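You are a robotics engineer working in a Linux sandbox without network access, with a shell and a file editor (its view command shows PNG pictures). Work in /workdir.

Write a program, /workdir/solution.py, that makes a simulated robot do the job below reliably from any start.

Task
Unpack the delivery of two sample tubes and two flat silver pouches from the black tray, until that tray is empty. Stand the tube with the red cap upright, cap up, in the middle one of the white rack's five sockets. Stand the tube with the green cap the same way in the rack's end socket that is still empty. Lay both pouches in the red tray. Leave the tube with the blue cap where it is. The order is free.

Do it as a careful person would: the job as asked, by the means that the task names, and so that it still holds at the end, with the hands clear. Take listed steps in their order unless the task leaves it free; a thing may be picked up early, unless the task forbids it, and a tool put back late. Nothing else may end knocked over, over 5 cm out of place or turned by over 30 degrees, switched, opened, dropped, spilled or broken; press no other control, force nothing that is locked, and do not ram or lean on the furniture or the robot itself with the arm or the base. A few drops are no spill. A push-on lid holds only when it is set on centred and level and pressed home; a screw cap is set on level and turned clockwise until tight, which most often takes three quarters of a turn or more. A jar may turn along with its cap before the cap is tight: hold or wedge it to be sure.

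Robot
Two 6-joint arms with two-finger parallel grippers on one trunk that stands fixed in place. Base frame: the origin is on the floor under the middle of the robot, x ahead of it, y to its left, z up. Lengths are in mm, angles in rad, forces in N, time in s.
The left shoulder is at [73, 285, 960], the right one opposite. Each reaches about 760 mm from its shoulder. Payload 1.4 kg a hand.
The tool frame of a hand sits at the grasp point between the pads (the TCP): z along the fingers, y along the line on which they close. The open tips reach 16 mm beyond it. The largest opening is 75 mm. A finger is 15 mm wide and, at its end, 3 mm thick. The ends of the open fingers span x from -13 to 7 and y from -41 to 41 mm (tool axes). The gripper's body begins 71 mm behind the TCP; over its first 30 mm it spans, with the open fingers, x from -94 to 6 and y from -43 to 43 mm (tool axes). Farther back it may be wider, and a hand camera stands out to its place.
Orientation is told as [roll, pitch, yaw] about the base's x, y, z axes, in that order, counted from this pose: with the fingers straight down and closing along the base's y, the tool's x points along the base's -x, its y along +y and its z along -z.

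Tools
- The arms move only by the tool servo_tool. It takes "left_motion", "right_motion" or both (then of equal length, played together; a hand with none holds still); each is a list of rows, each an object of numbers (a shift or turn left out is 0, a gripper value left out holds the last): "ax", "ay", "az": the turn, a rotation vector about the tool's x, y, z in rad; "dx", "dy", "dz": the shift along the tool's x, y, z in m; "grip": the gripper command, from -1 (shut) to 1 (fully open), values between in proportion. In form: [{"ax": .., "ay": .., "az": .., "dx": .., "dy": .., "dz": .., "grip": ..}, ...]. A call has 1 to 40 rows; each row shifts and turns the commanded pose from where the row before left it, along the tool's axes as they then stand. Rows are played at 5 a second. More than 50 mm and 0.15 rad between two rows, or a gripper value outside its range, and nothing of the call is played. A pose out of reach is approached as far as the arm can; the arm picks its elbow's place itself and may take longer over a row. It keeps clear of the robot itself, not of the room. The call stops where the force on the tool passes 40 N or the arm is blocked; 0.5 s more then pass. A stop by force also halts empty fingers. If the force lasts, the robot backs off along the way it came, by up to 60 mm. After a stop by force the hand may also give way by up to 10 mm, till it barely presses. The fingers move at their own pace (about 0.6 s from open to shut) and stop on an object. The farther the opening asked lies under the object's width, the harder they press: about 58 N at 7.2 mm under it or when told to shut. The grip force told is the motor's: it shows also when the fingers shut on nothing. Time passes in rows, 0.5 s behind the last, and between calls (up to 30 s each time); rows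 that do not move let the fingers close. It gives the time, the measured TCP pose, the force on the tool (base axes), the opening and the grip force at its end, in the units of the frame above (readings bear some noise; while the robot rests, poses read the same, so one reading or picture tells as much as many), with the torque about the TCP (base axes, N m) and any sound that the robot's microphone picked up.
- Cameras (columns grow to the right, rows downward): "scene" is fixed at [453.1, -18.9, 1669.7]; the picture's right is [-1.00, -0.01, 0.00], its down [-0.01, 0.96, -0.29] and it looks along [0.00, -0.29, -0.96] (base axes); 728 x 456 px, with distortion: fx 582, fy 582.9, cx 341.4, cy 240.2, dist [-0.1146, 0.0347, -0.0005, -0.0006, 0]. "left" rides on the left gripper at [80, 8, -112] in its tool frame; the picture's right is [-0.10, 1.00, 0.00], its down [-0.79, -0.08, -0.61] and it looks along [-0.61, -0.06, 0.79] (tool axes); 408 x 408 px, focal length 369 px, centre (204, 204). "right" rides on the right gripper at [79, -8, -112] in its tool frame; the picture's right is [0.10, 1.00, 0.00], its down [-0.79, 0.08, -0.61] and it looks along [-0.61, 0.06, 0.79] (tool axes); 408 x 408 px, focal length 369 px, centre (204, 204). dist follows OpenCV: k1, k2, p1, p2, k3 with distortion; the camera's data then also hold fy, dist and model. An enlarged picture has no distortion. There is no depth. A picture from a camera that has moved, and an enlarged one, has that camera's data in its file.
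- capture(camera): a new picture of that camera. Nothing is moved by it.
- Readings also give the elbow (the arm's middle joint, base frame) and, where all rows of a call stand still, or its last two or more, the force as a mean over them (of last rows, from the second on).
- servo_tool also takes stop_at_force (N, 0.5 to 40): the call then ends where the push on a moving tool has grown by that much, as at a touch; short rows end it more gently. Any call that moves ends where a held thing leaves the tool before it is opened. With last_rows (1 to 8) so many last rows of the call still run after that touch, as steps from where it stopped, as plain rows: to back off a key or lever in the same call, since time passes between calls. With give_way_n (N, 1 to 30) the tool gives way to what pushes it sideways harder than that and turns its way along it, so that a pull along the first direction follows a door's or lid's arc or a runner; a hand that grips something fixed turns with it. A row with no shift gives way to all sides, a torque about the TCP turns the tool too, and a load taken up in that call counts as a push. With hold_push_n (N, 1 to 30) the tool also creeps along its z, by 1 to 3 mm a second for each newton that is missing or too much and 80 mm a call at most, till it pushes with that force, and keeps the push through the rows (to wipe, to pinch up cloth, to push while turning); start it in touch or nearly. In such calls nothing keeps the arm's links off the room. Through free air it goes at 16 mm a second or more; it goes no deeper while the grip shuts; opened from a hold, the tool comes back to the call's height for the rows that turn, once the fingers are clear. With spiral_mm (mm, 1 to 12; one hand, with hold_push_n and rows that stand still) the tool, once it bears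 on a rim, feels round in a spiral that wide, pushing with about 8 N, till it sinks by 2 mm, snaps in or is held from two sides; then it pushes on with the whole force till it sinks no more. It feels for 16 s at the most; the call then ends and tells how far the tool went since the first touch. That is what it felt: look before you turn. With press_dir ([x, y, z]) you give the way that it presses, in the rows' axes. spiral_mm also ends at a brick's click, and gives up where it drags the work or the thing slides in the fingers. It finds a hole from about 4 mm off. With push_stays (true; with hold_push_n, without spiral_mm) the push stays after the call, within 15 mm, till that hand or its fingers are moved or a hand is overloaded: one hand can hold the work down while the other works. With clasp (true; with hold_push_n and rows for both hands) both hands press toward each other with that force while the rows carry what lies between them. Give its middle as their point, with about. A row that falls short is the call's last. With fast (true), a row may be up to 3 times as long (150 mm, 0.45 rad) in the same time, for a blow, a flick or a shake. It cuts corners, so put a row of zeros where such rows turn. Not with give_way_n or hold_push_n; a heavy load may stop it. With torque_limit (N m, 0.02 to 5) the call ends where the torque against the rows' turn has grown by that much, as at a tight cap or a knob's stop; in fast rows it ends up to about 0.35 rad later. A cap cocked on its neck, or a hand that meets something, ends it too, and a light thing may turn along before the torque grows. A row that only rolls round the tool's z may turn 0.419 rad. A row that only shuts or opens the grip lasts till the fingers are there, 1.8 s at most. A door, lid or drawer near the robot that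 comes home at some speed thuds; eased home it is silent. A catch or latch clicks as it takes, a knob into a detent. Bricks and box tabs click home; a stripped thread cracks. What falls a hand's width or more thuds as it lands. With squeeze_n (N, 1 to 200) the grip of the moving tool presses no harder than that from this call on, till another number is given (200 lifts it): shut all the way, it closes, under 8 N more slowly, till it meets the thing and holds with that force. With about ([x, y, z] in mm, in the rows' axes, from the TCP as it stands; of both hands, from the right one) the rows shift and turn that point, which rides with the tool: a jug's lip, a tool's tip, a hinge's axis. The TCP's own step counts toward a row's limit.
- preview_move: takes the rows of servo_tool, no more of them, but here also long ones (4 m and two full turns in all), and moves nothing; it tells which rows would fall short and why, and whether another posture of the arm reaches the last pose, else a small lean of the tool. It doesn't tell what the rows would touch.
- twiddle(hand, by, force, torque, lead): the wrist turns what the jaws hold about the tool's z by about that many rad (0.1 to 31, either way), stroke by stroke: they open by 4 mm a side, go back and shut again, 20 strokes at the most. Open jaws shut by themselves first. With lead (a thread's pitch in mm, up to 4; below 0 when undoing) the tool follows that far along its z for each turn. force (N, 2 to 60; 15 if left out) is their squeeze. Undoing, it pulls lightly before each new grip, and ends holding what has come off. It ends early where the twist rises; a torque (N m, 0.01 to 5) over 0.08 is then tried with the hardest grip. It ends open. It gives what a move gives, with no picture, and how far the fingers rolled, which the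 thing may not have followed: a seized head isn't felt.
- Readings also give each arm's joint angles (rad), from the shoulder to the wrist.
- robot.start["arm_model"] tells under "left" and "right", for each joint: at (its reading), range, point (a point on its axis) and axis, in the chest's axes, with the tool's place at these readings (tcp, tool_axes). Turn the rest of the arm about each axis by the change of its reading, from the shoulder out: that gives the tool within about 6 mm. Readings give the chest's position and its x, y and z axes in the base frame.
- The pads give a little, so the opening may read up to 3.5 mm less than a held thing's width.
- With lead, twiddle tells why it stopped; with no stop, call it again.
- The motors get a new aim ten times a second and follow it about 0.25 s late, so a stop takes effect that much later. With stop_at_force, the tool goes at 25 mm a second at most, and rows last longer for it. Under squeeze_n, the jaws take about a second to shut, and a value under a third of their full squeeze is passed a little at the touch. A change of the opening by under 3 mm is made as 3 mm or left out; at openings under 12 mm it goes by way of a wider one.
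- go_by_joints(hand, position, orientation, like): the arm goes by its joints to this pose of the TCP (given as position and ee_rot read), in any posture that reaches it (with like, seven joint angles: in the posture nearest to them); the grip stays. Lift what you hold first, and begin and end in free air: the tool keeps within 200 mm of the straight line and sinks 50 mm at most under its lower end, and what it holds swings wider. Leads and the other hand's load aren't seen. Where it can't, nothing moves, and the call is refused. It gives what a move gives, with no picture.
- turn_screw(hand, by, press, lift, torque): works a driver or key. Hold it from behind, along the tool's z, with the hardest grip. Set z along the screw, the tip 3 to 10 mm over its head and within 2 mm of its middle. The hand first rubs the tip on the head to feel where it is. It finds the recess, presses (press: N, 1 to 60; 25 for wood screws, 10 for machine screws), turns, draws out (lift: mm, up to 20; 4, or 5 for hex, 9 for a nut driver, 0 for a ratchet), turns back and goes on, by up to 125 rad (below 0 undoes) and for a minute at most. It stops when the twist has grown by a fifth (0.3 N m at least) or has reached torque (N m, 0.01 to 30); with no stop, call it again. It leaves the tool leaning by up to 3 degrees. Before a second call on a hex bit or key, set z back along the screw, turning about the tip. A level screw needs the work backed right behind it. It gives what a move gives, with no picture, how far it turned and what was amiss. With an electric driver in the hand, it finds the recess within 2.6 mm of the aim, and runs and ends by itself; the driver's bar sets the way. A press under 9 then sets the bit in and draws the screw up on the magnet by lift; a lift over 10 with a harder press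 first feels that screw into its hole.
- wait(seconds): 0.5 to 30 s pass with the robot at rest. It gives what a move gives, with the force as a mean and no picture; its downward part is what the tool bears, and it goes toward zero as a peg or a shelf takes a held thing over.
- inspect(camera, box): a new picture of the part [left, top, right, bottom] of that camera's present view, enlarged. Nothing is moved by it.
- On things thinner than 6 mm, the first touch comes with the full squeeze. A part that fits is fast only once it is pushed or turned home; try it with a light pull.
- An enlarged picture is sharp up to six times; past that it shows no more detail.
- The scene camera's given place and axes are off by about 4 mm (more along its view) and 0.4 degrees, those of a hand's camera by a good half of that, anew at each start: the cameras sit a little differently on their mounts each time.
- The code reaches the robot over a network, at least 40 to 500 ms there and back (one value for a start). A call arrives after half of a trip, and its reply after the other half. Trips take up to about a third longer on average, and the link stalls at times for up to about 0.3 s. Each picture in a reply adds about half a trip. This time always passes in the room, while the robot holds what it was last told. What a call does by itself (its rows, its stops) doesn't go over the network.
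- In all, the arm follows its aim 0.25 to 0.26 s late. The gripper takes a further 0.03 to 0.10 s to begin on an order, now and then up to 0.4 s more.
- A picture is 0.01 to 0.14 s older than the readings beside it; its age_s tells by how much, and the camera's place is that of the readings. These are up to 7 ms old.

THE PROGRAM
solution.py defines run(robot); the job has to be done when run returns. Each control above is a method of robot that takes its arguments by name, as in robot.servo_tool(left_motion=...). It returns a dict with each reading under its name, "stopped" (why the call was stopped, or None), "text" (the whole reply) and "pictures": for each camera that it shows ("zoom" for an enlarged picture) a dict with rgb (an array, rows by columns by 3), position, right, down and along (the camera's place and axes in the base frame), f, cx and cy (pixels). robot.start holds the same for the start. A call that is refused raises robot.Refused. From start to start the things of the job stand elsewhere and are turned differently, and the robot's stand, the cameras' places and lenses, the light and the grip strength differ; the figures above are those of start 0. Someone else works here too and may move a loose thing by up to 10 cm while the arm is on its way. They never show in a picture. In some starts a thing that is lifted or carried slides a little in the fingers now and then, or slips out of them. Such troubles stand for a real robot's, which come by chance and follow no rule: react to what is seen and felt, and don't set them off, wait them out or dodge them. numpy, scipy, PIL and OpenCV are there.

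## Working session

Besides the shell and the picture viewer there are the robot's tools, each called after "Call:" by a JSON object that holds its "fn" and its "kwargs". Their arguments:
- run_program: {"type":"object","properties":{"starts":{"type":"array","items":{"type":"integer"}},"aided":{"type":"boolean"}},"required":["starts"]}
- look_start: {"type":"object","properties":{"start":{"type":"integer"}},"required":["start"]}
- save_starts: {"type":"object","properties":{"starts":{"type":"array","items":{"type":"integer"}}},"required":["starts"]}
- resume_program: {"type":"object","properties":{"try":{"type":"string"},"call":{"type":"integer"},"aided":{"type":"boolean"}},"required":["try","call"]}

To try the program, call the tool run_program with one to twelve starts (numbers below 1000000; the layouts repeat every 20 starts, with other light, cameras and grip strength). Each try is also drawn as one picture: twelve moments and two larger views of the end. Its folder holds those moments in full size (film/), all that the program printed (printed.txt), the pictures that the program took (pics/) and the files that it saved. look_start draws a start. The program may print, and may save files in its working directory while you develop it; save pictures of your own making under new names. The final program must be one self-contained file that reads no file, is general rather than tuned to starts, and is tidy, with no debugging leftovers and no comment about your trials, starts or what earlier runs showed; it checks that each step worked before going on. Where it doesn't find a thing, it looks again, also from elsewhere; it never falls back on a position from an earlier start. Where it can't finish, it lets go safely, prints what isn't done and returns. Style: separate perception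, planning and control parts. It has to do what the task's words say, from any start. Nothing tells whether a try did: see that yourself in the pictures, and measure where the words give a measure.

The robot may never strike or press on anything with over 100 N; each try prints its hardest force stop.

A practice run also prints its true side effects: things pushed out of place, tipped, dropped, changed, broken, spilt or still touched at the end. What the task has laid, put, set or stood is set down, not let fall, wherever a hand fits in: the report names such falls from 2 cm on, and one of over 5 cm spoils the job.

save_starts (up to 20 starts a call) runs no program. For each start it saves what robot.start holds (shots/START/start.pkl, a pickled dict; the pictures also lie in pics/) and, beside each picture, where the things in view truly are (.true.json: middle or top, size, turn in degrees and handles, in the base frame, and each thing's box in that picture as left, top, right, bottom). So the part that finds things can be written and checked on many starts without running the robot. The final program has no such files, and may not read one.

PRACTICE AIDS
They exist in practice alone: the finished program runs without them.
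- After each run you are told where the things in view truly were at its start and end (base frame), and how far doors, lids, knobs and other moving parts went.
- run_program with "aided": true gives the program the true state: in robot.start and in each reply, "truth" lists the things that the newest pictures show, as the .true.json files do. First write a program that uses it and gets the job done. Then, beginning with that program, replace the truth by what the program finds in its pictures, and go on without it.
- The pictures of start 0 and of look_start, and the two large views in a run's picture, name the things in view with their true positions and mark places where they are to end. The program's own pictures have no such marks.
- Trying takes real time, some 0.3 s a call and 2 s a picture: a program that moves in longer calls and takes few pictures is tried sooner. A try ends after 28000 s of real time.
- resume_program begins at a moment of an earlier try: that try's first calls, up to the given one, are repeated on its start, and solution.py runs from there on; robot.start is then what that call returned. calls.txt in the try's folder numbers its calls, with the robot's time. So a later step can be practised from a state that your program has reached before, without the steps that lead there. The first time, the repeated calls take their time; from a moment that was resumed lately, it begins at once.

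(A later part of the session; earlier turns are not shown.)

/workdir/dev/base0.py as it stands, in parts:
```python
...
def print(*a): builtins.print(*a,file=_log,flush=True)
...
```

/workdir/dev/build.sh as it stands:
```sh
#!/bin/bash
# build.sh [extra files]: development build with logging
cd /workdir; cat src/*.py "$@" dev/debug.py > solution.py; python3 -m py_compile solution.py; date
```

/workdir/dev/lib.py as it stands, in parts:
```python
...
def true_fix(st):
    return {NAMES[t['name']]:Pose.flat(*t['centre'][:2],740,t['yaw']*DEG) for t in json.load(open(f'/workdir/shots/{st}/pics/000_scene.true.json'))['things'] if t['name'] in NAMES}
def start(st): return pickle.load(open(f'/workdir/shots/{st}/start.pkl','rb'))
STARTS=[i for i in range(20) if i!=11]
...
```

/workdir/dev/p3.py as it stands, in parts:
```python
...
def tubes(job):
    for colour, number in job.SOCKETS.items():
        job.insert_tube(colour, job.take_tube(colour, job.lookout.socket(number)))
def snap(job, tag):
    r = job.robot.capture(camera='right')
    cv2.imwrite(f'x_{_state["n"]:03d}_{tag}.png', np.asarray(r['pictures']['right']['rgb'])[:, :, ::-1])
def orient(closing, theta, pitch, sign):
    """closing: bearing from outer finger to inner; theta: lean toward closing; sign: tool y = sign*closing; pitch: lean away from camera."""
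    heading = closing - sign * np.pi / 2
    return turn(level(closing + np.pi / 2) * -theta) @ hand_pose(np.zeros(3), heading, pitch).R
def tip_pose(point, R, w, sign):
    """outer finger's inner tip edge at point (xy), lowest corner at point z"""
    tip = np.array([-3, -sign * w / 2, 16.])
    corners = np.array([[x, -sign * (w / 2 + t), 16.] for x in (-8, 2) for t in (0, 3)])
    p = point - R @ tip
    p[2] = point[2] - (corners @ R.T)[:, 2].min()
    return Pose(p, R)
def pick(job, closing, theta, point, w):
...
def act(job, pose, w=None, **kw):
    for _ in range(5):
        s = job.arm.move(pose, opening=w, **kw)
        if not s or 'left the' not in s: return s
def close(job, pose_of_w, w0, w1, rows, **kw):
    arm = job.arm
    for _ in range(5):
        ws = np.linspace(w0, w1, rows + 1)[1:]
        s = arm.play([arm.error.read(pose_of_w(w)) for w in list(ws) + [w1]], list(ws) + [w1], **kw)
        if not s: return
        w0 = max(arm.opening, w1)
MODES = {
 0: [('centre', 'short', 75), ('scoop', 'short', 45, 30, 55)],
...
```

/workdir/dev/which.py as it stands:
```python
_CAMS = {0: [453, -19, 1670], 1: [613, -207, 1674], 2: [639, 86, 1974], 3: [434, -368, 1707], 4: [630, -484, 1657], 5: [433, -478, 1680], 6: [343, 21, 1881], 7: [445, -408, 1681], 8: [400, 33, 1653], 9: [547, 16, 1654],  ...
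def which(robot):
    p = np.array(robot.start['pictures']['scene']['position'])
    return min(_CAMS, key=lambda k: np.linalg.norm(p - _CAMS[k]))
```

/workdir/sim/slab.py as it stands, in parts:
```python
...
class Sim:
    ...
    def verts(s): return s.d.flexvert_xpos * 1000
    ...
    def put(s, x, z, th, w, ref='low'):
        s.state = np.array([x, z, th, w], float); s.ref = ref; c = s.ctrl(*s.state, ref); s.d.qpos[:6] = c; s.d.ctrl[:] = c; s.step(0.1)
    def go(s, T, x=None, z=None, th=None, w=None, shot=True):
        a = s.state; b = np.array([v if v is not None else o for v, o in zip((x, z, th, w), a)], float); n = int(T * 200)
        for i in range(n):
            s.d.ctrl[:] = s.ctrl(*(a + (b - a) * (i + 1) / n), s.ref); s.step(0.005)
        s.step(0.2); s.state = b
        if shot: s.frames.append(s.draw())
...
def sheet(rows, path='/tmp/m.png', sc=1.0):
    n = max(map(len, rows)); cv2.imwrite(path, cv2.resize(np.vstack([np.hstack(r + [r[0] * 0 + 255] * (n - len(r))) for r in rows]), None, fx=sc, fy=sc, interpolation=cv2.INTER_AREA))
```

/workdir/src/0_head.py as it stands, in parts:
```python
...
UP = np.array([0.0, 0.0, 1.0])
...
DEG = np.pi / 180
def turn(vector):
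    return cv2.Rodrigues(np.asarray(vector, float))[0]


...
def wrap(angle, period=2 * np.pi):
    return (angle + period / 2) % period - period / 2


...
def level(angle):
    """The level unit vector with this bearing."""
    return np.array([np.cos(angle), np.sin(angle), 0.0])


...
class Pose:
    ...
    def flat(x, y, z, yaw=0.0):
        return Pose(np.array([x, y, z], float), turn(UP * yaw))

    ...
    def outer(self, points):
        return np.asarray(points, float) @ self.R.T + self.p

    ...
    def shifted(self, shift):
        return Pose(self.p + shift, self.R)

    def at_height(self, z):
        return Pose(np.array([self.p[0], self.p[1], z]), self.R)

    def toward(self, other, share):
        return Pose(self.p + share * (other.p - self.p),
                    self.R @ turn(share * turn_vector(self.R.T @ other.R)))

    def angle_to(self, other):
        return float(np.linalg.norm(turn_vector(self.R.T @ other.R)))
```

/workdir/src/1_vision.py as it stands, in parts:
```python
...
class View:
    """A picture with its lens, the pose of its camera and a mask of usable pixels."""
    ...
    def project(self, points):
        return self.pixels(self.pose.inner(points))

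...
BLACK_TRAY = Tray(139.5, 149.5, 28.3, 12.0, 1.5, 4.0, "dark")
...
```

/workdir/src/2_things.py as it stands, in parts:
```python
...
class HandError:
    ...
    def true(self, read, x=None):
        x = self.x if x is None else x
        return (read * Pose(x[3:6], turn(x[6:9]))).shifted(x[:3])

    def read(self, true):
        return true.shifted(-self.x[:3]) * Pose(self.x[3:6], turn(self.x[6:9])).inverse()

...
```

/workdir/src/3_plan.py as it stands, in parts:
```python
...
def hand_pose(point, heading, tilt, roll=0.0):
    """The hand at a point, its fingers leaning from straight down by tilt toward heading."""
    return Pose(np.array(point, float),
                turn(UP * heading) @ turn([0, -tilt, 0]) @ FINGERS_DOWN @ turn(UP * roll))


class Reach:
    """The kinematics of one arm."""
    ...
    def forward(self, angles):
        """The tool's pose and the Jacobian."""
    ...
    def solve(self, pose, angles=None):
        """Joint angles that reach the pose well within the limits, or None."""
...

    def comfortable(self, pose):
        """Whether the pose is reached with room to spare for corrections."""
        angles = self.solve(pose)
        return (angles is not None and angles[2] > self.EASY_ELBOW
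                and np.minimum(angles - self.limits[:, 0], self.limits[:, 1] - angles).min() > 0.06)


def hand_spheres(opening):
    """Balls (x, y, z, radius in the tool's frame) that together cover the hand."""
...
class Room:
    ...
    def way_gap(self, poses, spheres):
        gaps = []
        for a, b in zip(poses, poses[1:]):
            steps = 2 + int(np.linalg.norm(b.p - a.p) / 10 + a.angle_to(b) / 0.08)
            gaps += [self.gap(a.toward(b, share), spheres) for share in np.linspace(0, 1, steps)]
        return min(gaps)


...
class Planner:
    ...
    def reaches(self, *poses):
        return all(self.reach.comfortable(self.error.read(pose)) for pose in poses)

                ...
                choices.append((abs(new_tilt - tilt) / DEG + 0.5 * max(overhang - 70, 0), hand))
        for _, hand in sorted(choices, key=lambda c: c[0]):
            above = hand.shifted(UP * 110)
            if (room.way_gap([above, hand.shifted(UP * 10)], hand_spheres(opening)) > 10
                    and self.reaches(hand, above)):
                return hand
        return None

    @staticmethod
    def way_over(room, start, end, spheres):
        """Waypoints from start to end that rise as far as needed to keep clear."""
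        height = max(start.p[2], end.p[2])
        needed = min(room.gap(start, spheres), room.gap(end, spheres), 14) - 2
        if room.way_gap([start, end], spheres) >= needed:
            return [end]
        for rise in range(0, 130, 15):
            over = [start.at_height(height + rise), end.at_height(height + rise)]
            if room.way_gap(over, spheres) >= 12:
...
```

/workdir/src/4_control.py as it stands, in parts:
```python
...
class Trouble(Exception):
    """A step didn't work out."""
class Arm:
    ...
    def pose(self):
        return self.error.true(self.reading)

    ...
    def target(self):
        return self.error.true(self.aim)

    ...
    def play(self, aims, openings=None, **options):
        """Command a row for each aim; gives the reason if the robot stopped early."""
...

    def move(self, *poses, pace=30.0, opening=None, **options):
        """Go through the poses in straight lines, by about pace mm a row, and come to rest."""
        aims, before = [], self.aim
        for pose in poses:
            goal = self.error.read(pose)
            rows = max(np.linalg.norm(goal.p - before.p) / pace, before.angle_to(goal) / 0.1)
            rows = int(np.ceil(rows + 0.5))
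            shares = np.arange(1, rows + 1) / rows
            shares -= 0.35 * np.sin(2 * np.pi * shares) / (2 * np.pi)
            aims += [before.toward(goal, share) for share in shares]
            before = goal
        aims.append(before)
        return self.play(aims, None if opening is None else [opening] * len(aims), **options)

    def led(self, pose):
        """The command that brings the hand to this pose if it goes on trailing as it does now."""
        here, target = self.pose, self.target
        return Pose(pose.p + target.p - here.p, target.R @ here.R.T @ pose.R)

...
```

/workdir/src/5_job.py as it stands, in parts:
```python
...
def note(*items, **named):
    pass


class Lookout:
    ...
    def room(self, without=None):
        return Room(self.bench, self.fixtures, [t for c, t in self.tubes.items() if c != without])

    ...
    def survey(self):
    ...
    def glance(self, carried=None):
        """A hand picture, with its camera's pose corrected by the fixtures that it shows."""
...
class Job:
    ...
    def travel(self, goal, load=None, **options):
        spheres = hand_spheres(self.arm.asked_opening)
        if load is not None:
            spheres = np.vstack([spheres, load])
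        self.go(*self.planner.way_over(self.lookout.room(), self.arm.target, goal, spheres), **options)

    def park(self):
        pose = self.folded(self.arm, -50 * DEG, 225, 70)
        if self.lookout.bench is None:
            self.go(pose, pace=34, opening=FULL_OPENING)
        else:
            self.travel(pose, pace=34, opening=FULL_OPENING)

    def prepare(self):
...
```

```bash
cd /workdir/sim && cat > ens.py <<'E'
from slab import *; from multiprocessing import Pool; import warnings; warnings.simplefilter('ignore')
MODELS=[dict(kind='shell',er=0.01,B=3e5,selfc='auto',mass=0.04,dt=0.001),dict(kind='shell',er=0.004,B=3e4,selfc='auto',mass=0.04,dt=0.001),
 dict(kind='lattice',er=0.02,selfc='auto',mass=0.04,dt=0.001),dict(kind='lattice',er=0.01,selfc='none',mass=0.04,dt=0.001),dict(kind='solid',E=4000,mass=0.01,selfc='none',damp=1e-4,dt=0.0005)]
def warp(s,rest):
    a=s.verts-s.verts.mean(0); b=rest-rest.mean(0); u,_,vt=np.linalg.svd(b.T@a); return np.sqrt(((b@u@vt-a)**2).sum(1).mean())
def finish(s,rest,x0=None):
    g=s.grip; x,z,th,w=s.state
    s.go(1,z=125,x=x-40); up=s.verts[:,2].mean(); held=up>40; g2=s.grip
    s.go(.6,z=85,x=x-45,shot=False); s.go(1.2,z=12,x=x-100,shot=False); s.go(.5,w=30,shot=False); s.go(.6,x=x-120,z=50)
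    return f"{'H' if held else '-'}g{g2:.0f}/{warp(s,rest):.0f}/{s.verts[:,2].max():.0f}".ljust(11)
E
cat > b1.py <<'E'
from ens import *
def one(a):
    name,kw=a; s=Sim(cx=-30,**kw); rest=s.verts.copy(); th=name[1]
    s.put(-62,-1,th,30)
    if name[0]=='plain': s.go(1.5,x=-32+name[2]-3); s.frames*=3
    else: s.go(1.2,x=-35+name[2]); s.go(.8,z=name[3]); s.go(1,x=-35+name[2]+name[4])
    s.go(.6,w=12,shot=False); s.go(.3,w=3.5)
    return finish(s,rest),s.frames
T=[('plain',35,20),('plain',50,20),('turn',35,10,20,20),('turn',50,10,20,20),('turn',35,10,35,25),('turn',50,10,35,25)]
rows=[]
with Pool(2) as p:
  for t in T:
    for mu in (1.0,2.0):
        r=p.map(one,[(t,dict(m,mu=mu,muf=0.6)) for m in MODELS]); print(str(t).ljust(28),mu,' '.join(x[0] for x in r),flush=True)
        if t==T[3]: rows+=[r[i][1] for i in (0,2,4)]
sheet([a+b for a,b in zip(rows[:3],rows[3:])],sc=.65)
E
time python3 b1.py 2>&1 | grep -v -E "WARN|^$"
```

```text
('plain', 35, 20)            1.0 Hg5/35/63   Hg5/34/77   Hg7/5/19    Hg7/12/28   Hg3/1/12   
('plain', 35, 20)            2.0 Hg4/29/55   Hg4/30/42   Hg7/7/22    Hg3/6/10    Hg3/1/12   
('plain', 50, 20)            1.0 Hg4/34/87   Hg3/21/25   Hg7/5/15    Hg6/9/22    Hg3/1/12   
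('plain', 50, 20)            2.0 Hg4/36/48   Hg2/31/58   Hg7/7/25    Hg3/9/58    Hg3/1/12   
('turn', 35, 10, 20, 20)     1.0 -g0/17/32   -g0/18/31   Hg7/7/23    -g0/19/10   Hg3/2/14   
('turn', 35, 10, 20, 20)     2.0 -g0/17/32   Hg1/36/77   Hg7/7/23    -g0/14/9    Hg3/2/14   
('turn', 50, 10, 20, 20)     1.0 -g0/17/30   -g0/10/25   Hg7/9/22    Hg4/6/10    Hg3/2/15   
('turn', 50, 10, 20, 20)     2.0 -g0/3/9     -g0/11/27   Hg7/8/22    -g0/14/9    Hg3/3/67   
('turn', 35, 10, 35, 25)     1.0 Hg4/45/65   -g0/5/22    -g0/0/9     Hg0/14/9    Hg3/2/14   
('turn', 35, 10, 35, 25)     2.0 Hg4/45/58   Hg3/36/77   -g0/0/9     Hg6/18/22   Hg3/2/14   
('turn', 50, 10, 35, 25)     1.0 -g0/3/9     -g0/10/25   -g0/0/9     -g0/2/10    Hg3/2/15   
('turn', 50, 10, 35, 25)     2.0 -g0/3/9     -g0/11/27   Hg4/10/22   Hg6/14/10   Hg3/3/64   
real	2m8.281s
user	3m48.131s
sys	0m0.229s
```

View /tmp/m.png

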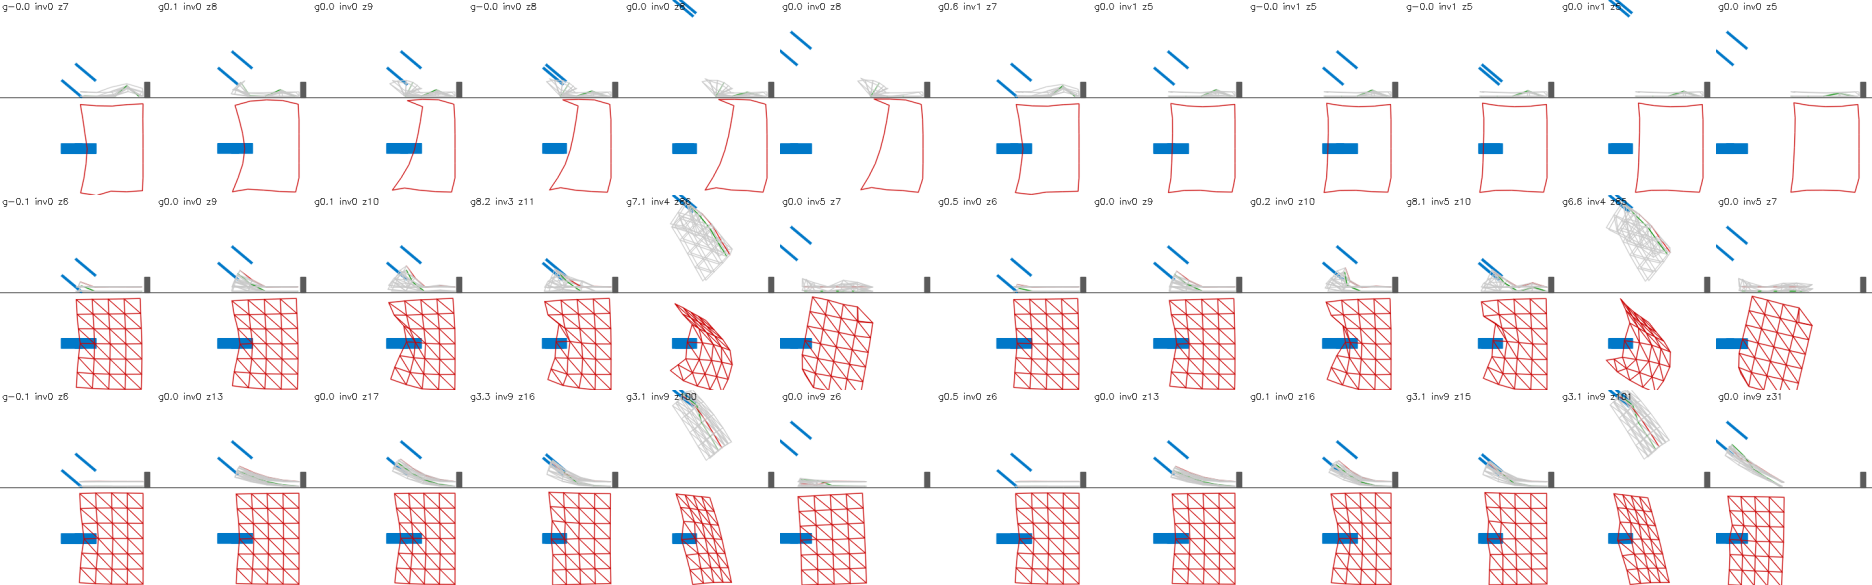

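```bash
cd /workdir/sim && cat > b2.py <<'E'
from ens import *
def one(a):
    (th,push,z),kw=a; s=Sim(cx=-30,**kw); rest=s.verts.copy()
    s.put(-62,z,th,30); s.go(1.2,x=-35+push); s.go(.6,w=12,shot=False); s.go(.3,w=3.5)
    return finish(s,rest),s.frames
with Pool(2) as p:
  for th in (25,35,45,55):
    for push in (-10,4,12):
        r=p.map(one,[((th,push,-1),dict(m,mu=1.3,muf=0.6,off=(0,o))) for o in (0,11) for m in MODELS]); print(th,str(push).ljust(4),' '.join(x[0] for x in r),flush=True)
E
time python3 b2.py 2>&1 | grep -v -E "WARN|^$"
```

```text
25 -10  Hg4/28/40   Hg4/38/46   -g0/0/9     -g0/0/9     -g0/0/9     Hg1/37/38   Hg2/36/67   -g0/0/9     -g0/1/10    -g0/2/13   
25 4    Hg4/35/42   Hg4/31/75   -g0/0/9     -g0/2/9     -g0/0/9     Hg1/44/67   Hg1/44/67   Hg3/6/15    -g0/1/9     -g0/0/9    
25 12   Hg4/36/81   Hg4/39/70   Hg5/9/21    Hg6/15/33   Hg2/1/11    Hg3/31/42   Hg4/30/78   Hg6/15/32   Hg5/16/11   -g0/1/12   
35 -10  Hg4/31/45   Hg4/31/44   -g0/0/9     -g0/2/9     -g0/1/12    Hg1/39/57   Hg1/45/48   -g0/0/9     -g0/2/9     -g0/1/12   
35 4    Hg3/26/74   Hg4/45/56   Hg2/5/21    Hg3/2/10    -g0/0/9     Hg1/37/72   Hg0/30/72   Hg5/11/26   Hg2/17/22   -g0/1/12   
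35 12   Hg4/32/37   Hg3/37/75   Hg6/8/22    Hg6/14/10   Hg2/0/9     Hg3/35/54   Hg4/39/78   Hg6/12/30   Hg2/6/10    Hg1/1/12   
45 -10  Hg4/36/49   Hg4/29/38   -g0/0/9     -g0/2/9     -g0/1/12    Hg1/33/52   Hg1/39/71   -g0/0/9     -g0/0/9     -g0/1/12   
45 4    Hg3/35/81   Hg4/28/37   Hg3/12/25   -g0/2/9     -g0/0/9     Hg2/31/43   Hg1/31/47   -g0/0/9     Hg-0/2/10   -g0/1/12   
45 12   Hg4/40/47   Hg5/40/77   Hg6/8/19    Hg6/14/10   Hg2/1/12    Hg3/29/57   Hg0/32/80   Hg5/14/33   Hg5/16/10   Hg2/6/12   
55 -10  -g0/3/9     -g0/3/10    -g0/0/9     -g0/0/9     -g0/0/9     -g0/3/9     -g0/3/10    -g0/0/9     -g0/0/9     -g0/0/9    
55 4    -g0/3/9     -g0/7/21    Hg1/8/20    -g0/1/10    -g0/0/9     Hg2/39/81   -g0/7/21    -g0/0/9     -g0/1/10    -g0/0/9    
55 12   -g0/3/10    Hg2/46/68   Hg5/13/31   Hg7/6/10    -g0/0/9     Hg3/43/56   Hg1/19/36   Hg3/5/19    Hg3/18/23   Hg1/1/11   
real	3m6.870s
user	5m43.211s
sys	0m0.448s
```

```bash
cd /workdir && python3 - <<'E'
s=open('src/3_plan.py').read()
s=s.replace('''    def comfortable(self, pose):''','''    def between(self, start, end):
        """Poses from start to end, 20 mm or less apart, with all joints turning evenly."""
        first = self.solve(start)
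        last = self.solve(end)
        if first is None or last is None:
            return None
        steps = 2 + int(np.abs(last - first).max() / 0.03)
        inner = [self.forward(angles)[0] for angles in np.linspace(first, last, steps)[1:-1]]
        return [start] + inner + [end]

    def comfortable(self, pose):''')
i=s.index('    @staticmethod\n    def way_over'); 
s=s[:i]+'''    def raised(self, pose, z):
        """The pose at another height, leaning outward as far as the arm needs for that."""
        outward = self.reach.outward(pose.p)
        for angle in np.arange(0, 45, 5) * DEG:
            leaning = Pose(pose.at_height(z).p, turn(level(outward - np.pi / 2) * angle) @ pose.R)
            if self.reach.solve(self.error.read(leaning)) is not None:
                return leaning
        return None

    def leg(self, start, end):
        """Closely spaced poses from start to end, along a way that the arm can follow."""
        poses = self.reach.between(self.error.read(start), self.error.read(end))
        return [self.error.true(pose) for pose in poses] if poses else [start, end]

    def way(self, room, start, end, spheres):
        """Legs from start to end that rise as far as needed to keep clear."""
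        needed = min(room.gap(start, spheres), room.gap(end, spheres), 14) - 2
        best = [self.leg(start, end)]
        widest = room.way_gap(best[0], spheres)
        for z in max(start.p[2], end.p[2]) + np.arange(0, 130, 15):
            stops = [start, self.raised(start, z), self.raised(end, z), end]
            if widest >= needed or None in stops:
                break
            legs = [self.leg(a, b) for a, b in zip(stops, stops[1:]) if np.linalg.norm(b.p - a.p) > 1]
            gap = min(room.way_gap(leg, spheres) for leg in legs)
            if gap > widest:
                best, widest = legs, gap
        return best
'''
open('src/3_plan.py','w').write(s)
s=open('src/4_control.py').read()
i=s.index('    def move(self'); j=s.index('    def led(')
s=s[:i]+'''    def follow(self, legs, pace=30.0, opening=None, **options):
        """Go along each leg, a list of poses, by about pace mm a row, and come to rest."""
        aims = []
        for leg in legs:
            poses = [aims[-1] if aims else self.aim] + [self.error.read(pose) for pose in leg]
            marks = np.cumsum([0] + [max(np.linalg.norm(b.p - a.p) / pace, a.angle_to(b) / 0.1, 1e-6)
                                     for a, b in zip(poses, poses[1:])])
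            rows = int(np.ceil(marks[-1] + 0.5))
            shares = np.arange(1, rows + 1) / rows
            shares -= 0.35 * np.sin(2 * np.pi * shares) / (2 * np.pi)
            for place in np.interp(shares * marks[-1], marks, np.arange(len(poses))):
                before = min(int(place), len(poses) - 2)
                aims.append(poses[before].toward(poses[before + 1], place - before))
        aims.append(aims[-1])
        return self.play(aims, None if opening is None else [opening] * len(aims), **options)

    def move(self, *poses, **options):
        """Go through the poses in straight lines."""
        return self.follow([[pose] for pose in poses], **options)

'''+s[j:]
open('src/4_control.py','w').write(s)
s=open('src/5_job.py').read()
s=s.replace('''        self.go(*self.planner.way_over(self.lookout.room(), self.arm.target, goal, spheres), **options)''','''        for _ in range(5):
            stop = self.arm.follow(self.planner.way(self.lookout.room(), self.arm.target, goal, spheres), **options)
            if not stop:
                return
            if "left the tool" not in stop:
                break
        raise Trouble(stop)''')
open('src/5_job.py','w').write(s)
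E
python3 - <<'E'
s=open('/workdir/dev/p3.py').read()
s=s[:s.index('MODES = {')]+'''
def tip_of(pose, w, sign): return pose.outer([-3, -sign * w / 2, 16.])
def zoom(job, point):
    c = View(job.robot.start['pictures']['scene']).project(point)
    job.robot.inspect(camera='scene', box=[int(v) for v in np.r_[c - 80, c + 80].clip(0, [728, 456, 728, 456])])
MODES = {
 0: [('long', 38, 14), ('short', 38, 14)],
 1: [('long', 35, 22), ('short', 45, 22)],
 2: [('long', 45, 8), ('short', 35, 8)],
 3: [('long', 45, 16), ('short', 50, 16)],
 5: [('short', 40, 15), ('short', 30, 20)],
 6: [('long', 30, 15), ('short', 40, 30)],
}
def lay(job, half, sign, pitch, layer, dry=False):
    arm, lk = job.arm, job.lookout
    tray = lk.fixtures['red tray']; floor = tray.p + UP * (4 + 12 * layer); L = 2 * half
    best = None
    for d in tray.yaw + (np.array([0, np.pi]) if half > 60 else np.array([.5, 1.5]) * np.pi):
        for extra in (0, 8, -8, 16, -16, 24, -24):
            path = [tip_pose(floor + level(d) * (half - 8 - (L - 12) * np.sin(a * DEG)) + UP * (10 + (L - 5) * np.cos(a * DEG) ** 1.3), orient(d, (8 + 14 * a / 90) * DEG, (pitch + extra) * DEG, sign), 5, sign) for a in np.linspace(0, 89.9, 9)]
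            if job.planner.reaches(*path[::4]):
                gap = lk.room().way_gap(path, hand_spheres(5)); cost = abs(extra) + max(0, 10 - gap) * 3 + 5 * abs(job.arm.reach.solve(arm.error.read(path[0]))[5])
                if best is None or cost < best[0]: best = cost, path, d, gap, extra
                break
    if dry: return best and (best[0], wrap(best[2]) / DEG, best[3], best[4])
    _, path, d, gap, extra = best; note('lay', d / DEG, gap, extra)
    load = np.array([[0, 0, z, 40] for z in (40, L - 25)], float)
    job.travel(path[0].shifted(UP * 30), load, pace=22); lk.glance(); note('closed'); snap(job, 'over')
    act(job, path[0], pace=10)
    arm.follow([path[1:5]], pace=10); snap(job, 'half')
    for _ in range(3):
        if not arm.follow([path[5:] if _ == 0 else path[-1:]], pace=10): break
    note('laid', arm.pose.p - path[-1].p); snap(job, 'down')
    base = arm.target; y = base.R[:, 1] * sign
    close(job, lambda w: base.shifted(y * (w - 5) / 2), 5, 30, 4)
    act(job, arm.target.shifted(-arm.target.axis * 30), pace=8); act(job, arm.target.shifted(UP * 60), pace=15); snap(job, 'off')
def plan(job, pouch, mode):
    lk = job.lookout
    along = -np.pi / 2 + wrap(pouch.yaw + np.pi / 2, np.pi); half = 69 if mode[0] == 'short' else 49.5
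    closing = along + (0 if mode[0] == 'short' else np.pi / 2)
    floor = np.r_[pouch.p[:2], lk.bench + 4]; point = floor - level(closing) * (half + 9)
    tray = lk.fixtures['black tray']; k = 1 if mode[0] == 'short' else 0
    gap = (BLACK_TRAY.half[k] - 5 - abs(tray.inner(floor)[k])) / abs(level(closing) @ tray.R[:, k]) - half - 2.5
    return closing, half, point, gap, pick(job, closing, mode[1] * DEG, point + level(closing) * 35, 30)
def run(robot):
    st = which(robot)
    job = Job(robot); job.prepare(); arm, lk = job.arm, job.lookout
    tubes(job)
    for k, (pouch, _, _) in enumerate(sorted(lk.pouches, key=lambda p: -p[0].p[0])):
        mode = MODES[st][k]; note('pinch', mode); w0 = 30
        closing, half, point, gap, best = plan(job, pouch, mode)
        _, R, sign, pitch = best; note('mode', sign=sign, pitch=pitch, gap=gap)
        at = lambda h, w=w0: tip_pose(point + UP * h, R, w, sign)
        job.travel(at(70), opening=w0); lk.glance()
        job.go(at(40), at(10), pace=12); lk.glance(); job.go(arm.led(at(-5)), pace=4)
        height = lambda: arm.pose.p - at(0).p
        note('pressed', height()); snap(job, 'above')
        base = arm.target.shifted(level(closing) * (6.5 + gap + mode[2]) + UP * max(0, height()[2] + 3)); act(job, base, pace=4); note('pressed', height()); snap(job, 'pushed')
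        pose_of_w = lambda w: base.shifted(at(0, w).p - at(0).p)
        close(job, pose_of_w, w0, 12, 5, squeeze_n=200); note('closed')
        close(job, pose_of_w, 12, 3, 1); note('closed', height()); snap(job, 'w3')
        top = arm.target.shifted(UP * 60 - level(closing) * 15)
        act(job, top, pace=8); note('closed'); snap(job, 'up')
        if arm.grip_force > 1: lay(job, half, sign, pitch, k)
        job.park(); zoom(job, lk.fixtures['red tray'].p)
    job.lookout.survey()
'''
open('/workdir/dev/p4.py','w').write(s)
E
cat > /tmp/t.py <<'E'
exec(open('/workdir/dev/lib.py').read()); exec(open('/workdir/dev/p4.py').read().split('def run(')[0])
for st in MODES:
    class R_: start=start(st)
    job=Job(R_); lk=job.lookout; lk.fixtures=f=true_fix(st); lk.bench=740; b=f['black tray'].p
    lk.tubes={d:Pose(f['rack'].p+[d,0,5]) for d in(-80,0,80)}
    for k,mode in enumerate(MODES[st]):
        pouch=Pose.flat(*(b+[(65,-65)[k],-50,4]),(-84,-90)[k]*DEG)
        closing,half,point,gap,be=plan(job,pouch,mode)
        if be:
            h=tip_pose(point,be[1],30,be[2]); print(st,b,mode,'gap %.0f'%gap,be[2:], 'clear %.0f'%lk.room().gap(h,hand_spheres(30)[4:]), lay(job,half,be[2],be[3],k,True))
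        else: print(st,b,mode,None)
E
python3 /tmp/t.py
```

```text
0 [ 540. -500.  740.] ('long', 38, 14) gap 18 (1, np.int64(0)) clear 8 (np.float64(26.8903374211516), np.float64(3.9999999999999547), 3.920927329534857, 0)
0 [ 540. -500.  740.] ('short', 38, 14) gap 23 (-1, np.int64(0)) clear 8 (np.float64(16.68203436962975), np.float64(-85.99999999999999), 10.253529299439649, 16)
1 [ 540. -450.  740.] ('long', 35, 22) gap 18 (1, np.int64(0)) clear 9 (np.float64(81.59370304776384), np.float64(94.99999999999999), -11.325837734651964, 16)
1 [ 540. -450.  740.] ('short', 45, 22) gap 23 (-1, np.int64(0)) clear 7 None
2 [ 490. -500.  740.] ('long', 45, 8) gap 18 (1, np.int64(0)) clear 7 (np.float64(26.907871789817904), np.float64(80.00000000000001), 4.588902358057025, 8)
2 [ 490. -500.  740.] ('short', 35, 8) gap 23 (-1, np.int64(0)) clear 9 None
3 [ 540. -500.  740.] ('long', 45, 16) gap 18 (1, np.int64(0)) clear 7 (np.float64(20.59343112341139), np.float64(83.99999999999996), 3.9209273295348517, 0)
3 [ 540. -500.  740.] ('short', 50, 16) gap 23 (-1, np.int64(0)) clear 3 (np.float64(21.74993502673449), np.float64(-6.000000000000034), 10.253529299439649, 16)
5 [ 490. -500.  740.] ('short', 40, 15) gap 24 (-1, np.int64(2)) clear 8 (np.float64(24.3755857148782), np.float64(16.999999999999986), 4.329904645225708, 0)
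5 [ 490. -500.  740.] ('short', 30, 20) gap 23 (-1, np.int64(0)) clear 9 None
6 [ 490. -550.  740.] ('long', 30, 15) gap 18 (1, np.int64(0)) clear 9 (np.float64(19.560106303589016), np.float64(91.99999999999997), 3.920927329534843, 0)
6 [ 490. -550.  740.] ('short', 40, 30) gap 23 (-1, np.int64(0)) clear 8 (np.float64(7.543144007875785), np.float64(2.0000000000000027), 9.59141651643046, 0)
```

```bash
cd /workdir && cat > /tmp/t2.py <<'E'
exec(open('/workdir/dev/lib.py').read())
r=Reach(start(0),'right'); print(r.limits.T, r.shoulder)
print([tuple(start(s)['chest position']) for s in STARTS[:8]])
for rad in (350,400,450,500,550,600):
    print(rad,[next((t for t in range(-40,80,2) if r.comfortable(hand_pose(r.shoulder*[1,1,0]+[rad,0,740+h],0,t*DEG))),None) for h in (20,60,100,140,180,220,260)])
E
python3 /tmp/t2.py
```

```text
[[-2.51 -1.47  0.45 -1.47  0.1  -1.99]
 [ 2.95  1.99  2.98  1.47  3.04  1.99]] [  60.  -300.1  919.3]
[(0.0, -0.1, 960.2), (0.0, 0.1, 959.8), (0.1, -0.1, 960.0), (-0.1, 0.1, 960.0), (0.0, 0.1, 959.9), (-0.1, -0.0, 960.1), (0.1, 0.0, 959.8), (-0.1, -0.0, 959.9)]
350 [-26, -24, -20, -14, -8, -2, 6]
400 [-16, -14, -12, -6, -2, 4, 10]
450 [-4, -2, 0, 2, 6, 10, 16]
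500 [8, 10, 12, 14, 18, 22, 28]
550 [20, 20, 22, 26, 28, 32, 38]
600 [32, 32, 34, 36, 40, 44, 48]
```

```bash
cd /workdir && python3 - <<'E'
s=open('/workdir/dev/p4.py').read()
i=s.index('        for extra in (0, 8'); j=s.index('    if dry:')
s=s[:i]+'''        path, leans = [], []
        for a in np.linspace(0, 89.9, 9):
            tip = floor + level(d) * (half - 8 - (L - 12) * np.sin(a * DEG)) + UP * (10 + (L - 5) * np.cos(a * DEG) ** 1.3)
            for extra in range(0, 41, 4):
                h = tip_pose(tip, turn(level(arm.reach.outward(tip) - np.pi / 2) * extra * DEG) @ orient(d, (8 + 14 * a / 90) * DEG, pitch * DEG, sign), 5, sign)
                if job.planner.reaches(h, h.shifted(UP * 30 * (a == 0))): path.append(h); leans.append(extra); break
        if len(path) < 9: continue
        gap = lk.room().way_gap(path, hand_spheres(5)); cost = np.mean(leans) + max(0, 10 - gap) * 3 + 5 * abs(job.arm.reach.solve(arm.error.read(path[0]))[5])
        if best is None or cost < best[0]: best = cost, path, d, gap, leans
'''+s[j:]
s=s.replace("return best and (best[0], wrap(best[2]) / DEG, best[3], best[4])","return best and (round(best[0]), round(wrap(best[2]) / DEG), round(best[3]), best[4])")
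open('/workdir/dev/p4.py','w').write(s)
E
python3 /tmp/t.py; dev/build.sh dev/which.py dev/p4.py
```

```text
0 [ 540. -500.  740.] ('long', 38, 14) gap 18 (1, np.int64(0)) clear 8 (21, -176, 10, [4, 4, 8, 12, 16, 20, 20, 24, 24])
0 [ 540. -500.  740.] ('short', 38, 14) gap 23 (-1, np.int64(0)) clear 8 (14, -86, 11, [12, 12, 12, 12, 12, 12, 16, 16, 16])
1 [ 540. -450.  740.] ('long', 35, 22) gap 18 (1, np.int64(0)) clear 9 (74, 95, -11, [16, 16, 12, 12, 8, 8, 8, 8, 8])
1 [ 540. -450.  740.] ('short', 45, 22) gap 23 (-1, np.int64(0)) clear 7 (12, 5, 10, [20, 12, 4, 0, 0, 0, 0, 0, 0])
2 [ 490. -500.  740.] ('long', 45, 8) gap 18 (1, np.int64(0)) clear 7 (24, 80, 4, [12, 8, 4, 0, 0, 0, 0, 0, 0])
2 [ 490. -500.  740.] ('short', 35, 8) gap 23 (-1, np.int64(0)) clear 9 (9, -10, 10, [16, 8, 0, 0, 0, 0, 0, 0, 0])
3 [ 540. -500.  740.] ('long', 45, 16) gap 18 (1, np.int64(0)) clear 7 (21, 84, 4, [4, 0, 0, 0, 0, 0, 0, 0, 0])
3 [ 540. -500.  740.] ('short', 50, 16) gap 23 (-1, np.int64(0)) clear 3 (7, -6, 10, [8, 0, 0, 0, 0, 0, 0, 0, 0])
5 [ 490. -500.  740.] ('short', 40, 15) gap 24 (-1, np.int64(2)) clear 8 (21, -163, 11, [4, 4, 8, 8, 12, 16, 20, 24, 24])
5 [ 490. -500.  740.] ('short', 30, 20) gap 23 (-1, np.int64(0)) clear 9 (9, 17, 10, [4, 0, 0, 0, 0, 0, 0, 0, 0])
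6 [ 490. -550.  740.] ('long', 30, 15) gap 18 (1, np.int64(0)) clear 9 (20, 92, 4, [0, 0, 0, 0, 0, 0, 0, 0, 0])
6 [ 490. -550.  740.] ('short', 40, 30) gap 23 (-1, np.int64(0)) clear 8 (8, 2, 10, [0, 0, 0, 0, 0, 0, 0, 0, 0])
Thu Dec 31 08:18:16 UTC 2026
```

```bash
cd /workdir && sed -i "s/ 1: \[('long', 35, 22)/ 1: [('short', 35, 22)/" dev/p4.py && python3 /tmp/t.py | sed -n 3p; dev/build.sh dev/which.py dev/p4.py
```

```text
1 [ 540. -450.  740.] ('short', 35, 22) gap 24 (-1, np.int64(12)) clear 9 (24, 5, 5, [16, 8, 0, 0, 0, 0, 0, 0, 0])
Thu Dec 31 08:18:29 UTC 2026
```

Call:
{"fn": "run_program", "kwargs": {"starts": [0,1,2,3,5,6], "aided": true}}

```text
start 0: the program ran to its end; ended at 149 s after 98 calls; force stops 0; side effects: none; picture: runs/012_start0/film.png
truly, at the start (base frame, mm): suspension tube middle [600.0, -410.0, 786.0], turned 0.0 degrees; tube rack third socket top [540.0, -300.0, 745.0], turned 0.0 degrees; suspension tube middle [480.0, -410.0, 786.0], turned 0.0 degrees; tube rack fifth socket top [620.0, -300.0, 745.0], turned 0.0 degrees; sample pouch middle [475.0, -550.0, 750.0]; tested tray middle [508.0, -150.0, 755.0], turned 94.0 degrees; sample pouch middle [605.0, -550.0, 750.0]; particle sizer power switch middle [485.0, 60.0, 820.0], turned to 7.0 degrees (shut -7.0, open 7.0); suspension tube middle [460.0, -300.0, 787.0], turned 0.0 degrees; waste hose middle [405.0, 66.0, 641.0]; tube rack middle [540.0, -300.0, 760.0], turned 0.0 degrees; accessory tray middle [540.0, -500.0, 754.0], turned 0.0 degrees; supply hose middle [382.0, 175.0, 609.0]
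truly, at the end (base frame, mm): suspension tube middle [537.0, -302.0, 787.0], turned 15.0 degrees; tube rack third socket top [539.0, -300.0, 745.0], turned 0.0 degrees; suspension tube middle [617.0, -300.0, 787.0], turned 15.0 degrees; tube rack fifth socket top [619.0, -300.0, 745.0], turned 0.0 degrees; sample pouch middle [483.0, -566.0, 750.0]; tested tray middle [508.0, -150.0, 755.0], turned 94.0 degrees; sample pouch middle [515.0, -147.0, 768.0]; particle sizer power switch middle [485.0, 60.0, 820.0], turned to 7.0 degrees (shut -7.0, open 7.0); suspension tube middle [459.0, -300.0, 787.0], turned 0.0 degrees; waste hose middle [405.0, 66.0, 641.0]; accessory tray middle [550.0, -518.0, 754.0], turned 3.0 degrees; tube rack middle [539.0, -300.0, 760.0], turned 0.0 degrees
truly, parts that move: particle sizer power switch turns from -7 (shut) to 7 (open) degrees: 7 at the start, 7 to 7 on the way, 7 at the end; hot plate heat dial turns from 0 (shut) to 180 (open) degrees: 0 at the start, 0 to 0 on the way, 0 at the end

start 1: the program ran to its end; ended at 172 s after 99 calls; force stops 0; side effects: none; picture: runs/012_start1/film.png
truly, at the start (base frame, mm): suspension tube middle [600.0, -360.0, 786.0], turned 0.0 degrees; tube rack third socket top [540.0, -250.0, 745.0], turned 0.0 degrees; suspension tube middle [480.0, -360.0, 786.0], turned 0.0 degrees; tube rack fifth socket top [620.0, -250.0, 745.0], turned 0.0 degrees; sample pouch middle [475.0, -500.0, 750.0]; tested tray middle [543.0, -127.0, 755.0], turned 5.0 degrees; sample pouch middle [605.0, -500.0, 750.0]; suspension tube middle [460.0, -250.0, 787.0], turned 0.0 degrees; accessory tray middle [540.0, -450.0, 754.0], turned 0.0 degrees; particle sizer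 power switch middle [485.0, 110.0, 820.0], turned to 7.0 degrees (shut -7.0, open 7.0); tube rack middle [540.0, -250.0, 760.0], turned 0.0 degrees; waste hose middle [405.0, 116.0, 641.0]; supply hose middle [382.0, 225.0, 609.0]; computer mouse middle [620.0, -730.0, 759.0], turned -70.0 degrees; particle sizer bath lid middle [521.0, 238.0, 1197.0], turned to -0.0 degrees (shut 0.0, open 95.0)
truly, at the end (base frame, mm): suspension tube middle [537.0, -234.0, 787.0], turned 17.0 degrees; suspension tube middle [620.0, -228.0, 787.0], turned 15.0 degrees; sample pouch middle [473.0, -466.0, 753.0]; tested tray middle [543.0, -126.0, 755.0], turned 5.0 degrees; sample pouch middle [550.0, -105.0, 766.0]; particle sizer power switch middle [485.0, 110.0, 820.0], turned to 7.0 degrees (shut -7.0, open 7.0); suspension tube middle [459.0, -233.0, 787.0], turned 2.0 degrees; accessory tray middle [544.0, -476.0, 754.0], turned -1.0 degrees; waste hose middle [405.0, 116.0, 641.0]; particle sizer bath lid middle [521.0, 238.0, 1197.0], turned to -0.0 degrees (shut 0.0, open 95.0)
truly, parts that move: particle sizer power switch turns from -7 (shut) to 7 (open) degrees: 7 at the start, 7 to 7 on the way, 7 at the end; particle sizer bath lid turns from 0 (shut) to 95 (open) degrees: -0 at the start, -0 to -0 on the way, -0 at the end; hot plate heat dial turns from 0 (shut) to 180 (open) degrees: 0 at the start, 0 to 0 on the way, 0 at the end

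start 2: the program ran to its end; ended at 140 s after 93 calls; force stops 0; side effects: none; picture: runs/012_start2/film.png
truly, at the start (base frame, mm): suspension tube middle [550.0, -410.0, 786.0], turned 0.0 degrees; tube rack third socket top [490.0, -300.0, 745.0], turned 0.0 degrees; suspension tube middle [430.0, -410.0, 786.0], turned 0.0 degrees; tube rack fifth socket top [570.0, -300.0, 745.0], turned 0.0 degrees; sample pouch middle [425.0, -550.0, 750.0]; tested tray middle [520.0, -143.0, 755.0], turned -10.0 degrees; sample pouch middle [555.0, -550.0, 750.0]; particle sizer power switch middle [435.0, 60.0, 820.0], turned to 7.0 degrees (shut -7.0, open 7.0); suspension tube middle [410.0, -300.0, 787.0], turned 0.0 degrees; waste hose middle [355.0, 66.0, 641.0]; accessory tray middle [490.0, -500.0, 754.0], turned 0.0 degrees; tube rack middle [490.0, -300.0, 760.0], turned 0.0 degrees; supply hose middle [332.0, 175.0, 609.0]; particle sizer bath lid middle [471.0, 188.0, 1197.0], turned to -0.0 degrees (shut 0.0, open 95.0)
truly, at the end (base frame, mm): suspension tube middle [491.0, -299.0, 787.0], turned 18.0 degrees; tube rack third socket top [490.0, -300.0, 745.0], turned 0.0 degrees; suspension tube middle [573.0, -302.0, 787.0], turned 15.0 degrees; tube rack fifth socket top [570.0, -300.0, 745.0], turned 0.0 degrees; sample pouch middle [435.0, -567.0, 749.0]; tested tray middle [520.0, -143.0, 755.0], turned -10.0 degrees; sample pouch middle [516.0, -175.0, 766.0]; suspension tube middle [410.0, -300.0, 787.0], turned 0.0 degrees; particle sizer power switch middle [435.0, 60.0, 820.0], turned to 7.0 degrees (shut -7.0, open 7.0); accessory tray middle [502.0, -521.0, 754.0], turned 2.0 degrees; particle sizer bath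 lid middle [471.0, 188.0, 1197.0], turned to -0.0 degrees (shut 0.0, open 95.0); tube rack middle [490.0, -300.0, 760.0], turned 0.0 degrees; waste hose middle [355.0, 66.0, 641.0]; supply hose middle [332.0, 175.0, 609.0]
truly, parts that move: particle sizer power switch turns from -7 (shut) to 7 (open) degrees: 7 at the start, 7 to 7 on the way, 7 at the end; particle sizer bath lid turns from 0 (shut) to 95 (open) degrees: -0 at the start, -0 to -0 on the way, -0 at the end; hot plate heat dial turns from 0 (shut) to 180 (open) degrees: 0 at the start, 0 to 0 on the way, 0 at the end

start 3: the program ran to its end; ended at 154 s after 98 calls; force stops 0; side effects: none; picture: runs/012_start3/film.png
truly, at the start (base frame, mm): suspension tube middle [600.0, -410.0, 786.0], turned 0.0 degrees; tube rack third socket top [540.0, -300.0, 745.0], turned 0.0 degrees; suspension tube middle [480.0, -410.0, 786.0], turned 0.0 degrees; tube rack fifth socket top [620.0, -300.0, 745.0], turned 0.0 degrees; sample pouch middle [475.0, -550.0, 750.0]; tested tray middle [484.0, -137.0, 755.0], turned 174.0 degrees; sample pouch middle [605.0, -550.0, 750.0]; particle sizer drain key middle [402.0, 105.0, 925.0], slid to -0.0 (shut 0.0, open 3.0); particle sizer power switch middle [485.0, 60.0, 820.0], turned to 7.0 degrees (shut -7.0, open 7.0); suspension tube middle [460.0, -300.0, 787.0], turned 0.0 degrees; tube rack middle [540.0, -300.0, 760.0], turned 0.0 degrees; waste hose middle [405.0, 66.0, 641.0]; accessory tray middle [540.0, -500.0, 754.0], turned 0.0 degrees; supply hose middle [382.0, 175.0, 609.0]
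truly, at the end (base frame, mm): suspension tube middle [536.0, -295.0, 789.0], turned 23.0 degrees; suspension tube middle [622.0, -298.0, 787.0], turned 15.0 degrees; tube rack fifth socket top [620.0, -299.0, 745.0], turned 0.0 degrees; sample pouch middle [445.0, -148.0, 774.0]; tested tray middle [484.0, -137.0, 755.0], turned 174.0 degrees; sample pouch middle [483.0, -158.0, 757.0]; particle sizer drain key middle [402.0, 105.0, 925.0], slid to -0.0 (shut 0.0, open 3.0); suspension tube middle [460.0, -300.0, 787.0], turned 0.0 degrees; particle sizer power switch middle [485.0, 60.0, 820.0], turned to 7.0 degrees (shut -7.0, open 7.0); accessory tray middle [546.0, -506.0, 754.0], turned 1.0 degrees; waste hose middle [405.0, 66.0, 641.0]; tube rack middle [540.0, -299.0, 760.0], turned 0.0 degrees
truly, parts that move: particle sizer drain key slides from 0 (shut) to 3 (open) mm: -0 at the start, -0 to -0 on the way, -0 at the end; particle sizer power switch turns from -7 (shut) to 7 (open) degrees: 7 at the start, 7 to 7 on the way, 7 at the end; hot plate heat dial turns from 0 (shut) to 180 (open) degrees: 0 at the start, 0 to 0 on the way, 0 at the end

start 5: the program ran to its end; ended at 120 s after 86 calls; force stops 0; side effects: none; picture: runs/012_start5/film.png
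truly, at the start (base frame, mm): suspension tube middle [550.0, -410.0, 786.0], turned 0.0 degrees; tube rack third socket top [490.0, -300.0, 745.0], turned 0.0 degrees; suspension tube middle [430.0, -410.0, 786.0], turned 0.0 degrees; tube rack fifth socket top [570.0, -300.0, 745.0], turned 0.0 degrees; sample pouch middle [425.0, -550.0, 750.0]; tested tray middle [487.0, -155.0, 755.0], turned -163.0 degrees; sample pouch middle [555.0, -550.0, 750.0]; particle sizer drain key middle [352.0, 105.0, 925.0], slid to -0.0 (shut 0.0, open 3.0); particle sizer power switch middle [435.0, 60.0, 820.0], turned to 7.0 degrees (shut -7.0, open 7.0); suspension tube middle [410.0, -300.0, 787.0], turned 0.0 degrees; accessory tray middle [490.0, -500.0, 754.0], turned 0.0 degrees; tube rack middle [490.0, -300.0, 760.0], turned 0.0 degrees; waste hose middle [355.0, 66.0, 641.0]; supply hose middle [332.0, 175.0, 609.0]
truly, at the end (base frame, mm): suspension tube middle [490.0, -299.0, 787.0], turned 13.0 degrees; tube rack third socket top [490.0, -300.0, 745.0], turned 0.0 degrees; suspension tube middle [573.0, -297.0, 787.0], turned 15.0 degrees; tube rack fifth socket top [570.0, -300.0, 745.0], turned 0.0 degrees; sample pouch middle [426.0, -582.0, 749.0]; tested tray middle [488.0, -155.0, 755.0], turned -163.0 degrees; sample pouch middle [535.0, -568.0, 751.0]; particle sizer drain key middle [352.0, 105.0, 925.0], slid to -0.0 (shut 0.0, open 3.0); particle sizer power switch middle [435.0, 60.0, 820.0], turned to 7.0 degrees (shut -7.0, open 7.0); suspension tube middle [410.0, -300.0, 787.0], turned 0.0 degrees; accessory tray middle [491.0, -540.0, 754.0], turned 2.0 degrees; tube rack middle [490.0, -300.0, 760.0], turned 0.0 degrees; waste hose middle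 [355.0, 66.0, 641.0]; supply hose middle [332.0, 175.0, 609.0]
truly, parts that move: particle sizer drain key slides from 0 (shut) to 3 (open) mm: -0 at the start, -0 to -0 on the way, -0 at the end; particle sizer power switch turns from -7 (shut) to 7 (open) degrees: 7 at the start, 7 to 7 on the way, 7 at the end

start 6: the program ran to its end; ended at 100 s after 73 calls; force stops 0; side effects: none; picture: runs/012_start6/film.png
truly, at the start (base frame, mm): suspension tube middle [550.0, -460.0, 786.0], turned 0.0 degrees; tube rack third socket top [490.0, -350.0, 745.0], turned 0.0 degrees; suspension tube middle [430.0, -460.0, 786.0], turned 0.0 degrees; tube rack fifth socket top [570.0, -350.0, 745.0], turned 0.0 degrees; sample pouch middle [425.0, -600.0, 750.0]; tested tray middle [461.0, -185.0, 755.0], turned -178.0 degrees; sample pouch middle [555.0, -600.0, 750.0]; particle sizer cell door middle [369.0, 372.0, 962.0], turned to -0.0 degrees (shut 0.0, open 100.0); suspension tube middle [410.0, -350.0, 787.0], turned 0.0 degrees; particle sizer run key middle [352.0, 96.0, 925.0], slid to -0.0 (shut 0.0, open 3.0); tube rack middle [490.0, -350.0, 760.0], turned 0.0 degrees; particle sizer bath lid middle [471.0, 138.0, 1197.0], turned to -0.0 degrees (shut 0.0, open 95.0); particle sizer drain key middle [352.0, 55.0, 925.0], slid to -0.0 (shut 0.0, open 3.0); accessory tray middle [490.0, -550.0, 754.0], turned 0.0 degrees; particle sizer power switch middle [435.0, 10.0, 820.0], turned to 7.0 degrees (shut -7.0, open 7.0)
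truly, at the end (base frame, mm): suspension tube middle [491.0, -349.0, 787.0], turned 11.0 degrees; tube rack third socket top [490.0, -350.0, 745.0], turned 0.0 degrees; suspension tube middle [571.0, -349.0, 787.0], turned 17.0 degrees; tube rack fifth socket top [570.0, -350.0, 745.0], turned 0.0 degrees; sample pouch middle [450.0, -631.0, 750.0]; tested tray middle [461.0, -185.0, 755.0], turned -178.0 degrees; sample pouch middle [561.0, -618.0, 749.0]; particle sizer cell door middle [369.0, 372.0, 962.0], turned to -0.0 degrees (shut 0.0, open 100.0); particle sizer run key middle [352.0, 96.0, 925.0], slid to -0.0 (shut 0.0, open 3.0); suspension tube middle [410.0, -350.0, 787.0], turned 0.0 degrees; particle sizer bath lid middle [471.0, 138.0, 1197.0], turned to -0.0 degrees (shut 0.0, open 95.0); particle sizer drain key middle [352.0, 55.0, 925.0], slid to -0.0 (shut 0.0, open 3.0); tube rack middle [490.0, -350.0, 760.0], turned 0.0 degrees; accessory tray middle [507.0, -575.0, 754.0], turned 6.0 degrees; particle sizer power switch middle [435.0, 10.0, 820.0], turned to 7.0 degrees (shut -7.0, open 7.0)
truly, parts that move: particle sizer cell door turns from 0 (shut) to 100 (open) degrees: -0 at the start, -0 to -0 on the way, -0 at the end; particle sizer run key slides from 0 (shut) to 3 (open) mm: -0 at the start, -0 to -0 on the way, -0 at the end; particle sizer bath lid turns from 0 (shut) to 95 (open) degrees: -0 at the start, -0 to -0 on the way, -0 at the end; particle sizer drain key slides from 0 (shut) to 3 (open) mm: -0 at the start, -0 to -0 on the way, -0 at the end; particle sizer power switch turns from -7 (shut) to 7 (open) degrees: 7 at the start, 7 to 7 on the way, 7 at the end; hot plate heat dial turns from 0 (shut) to 180 (open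) degrees: 0 at the start, 0 to 0 on the way, 0 at the end
```

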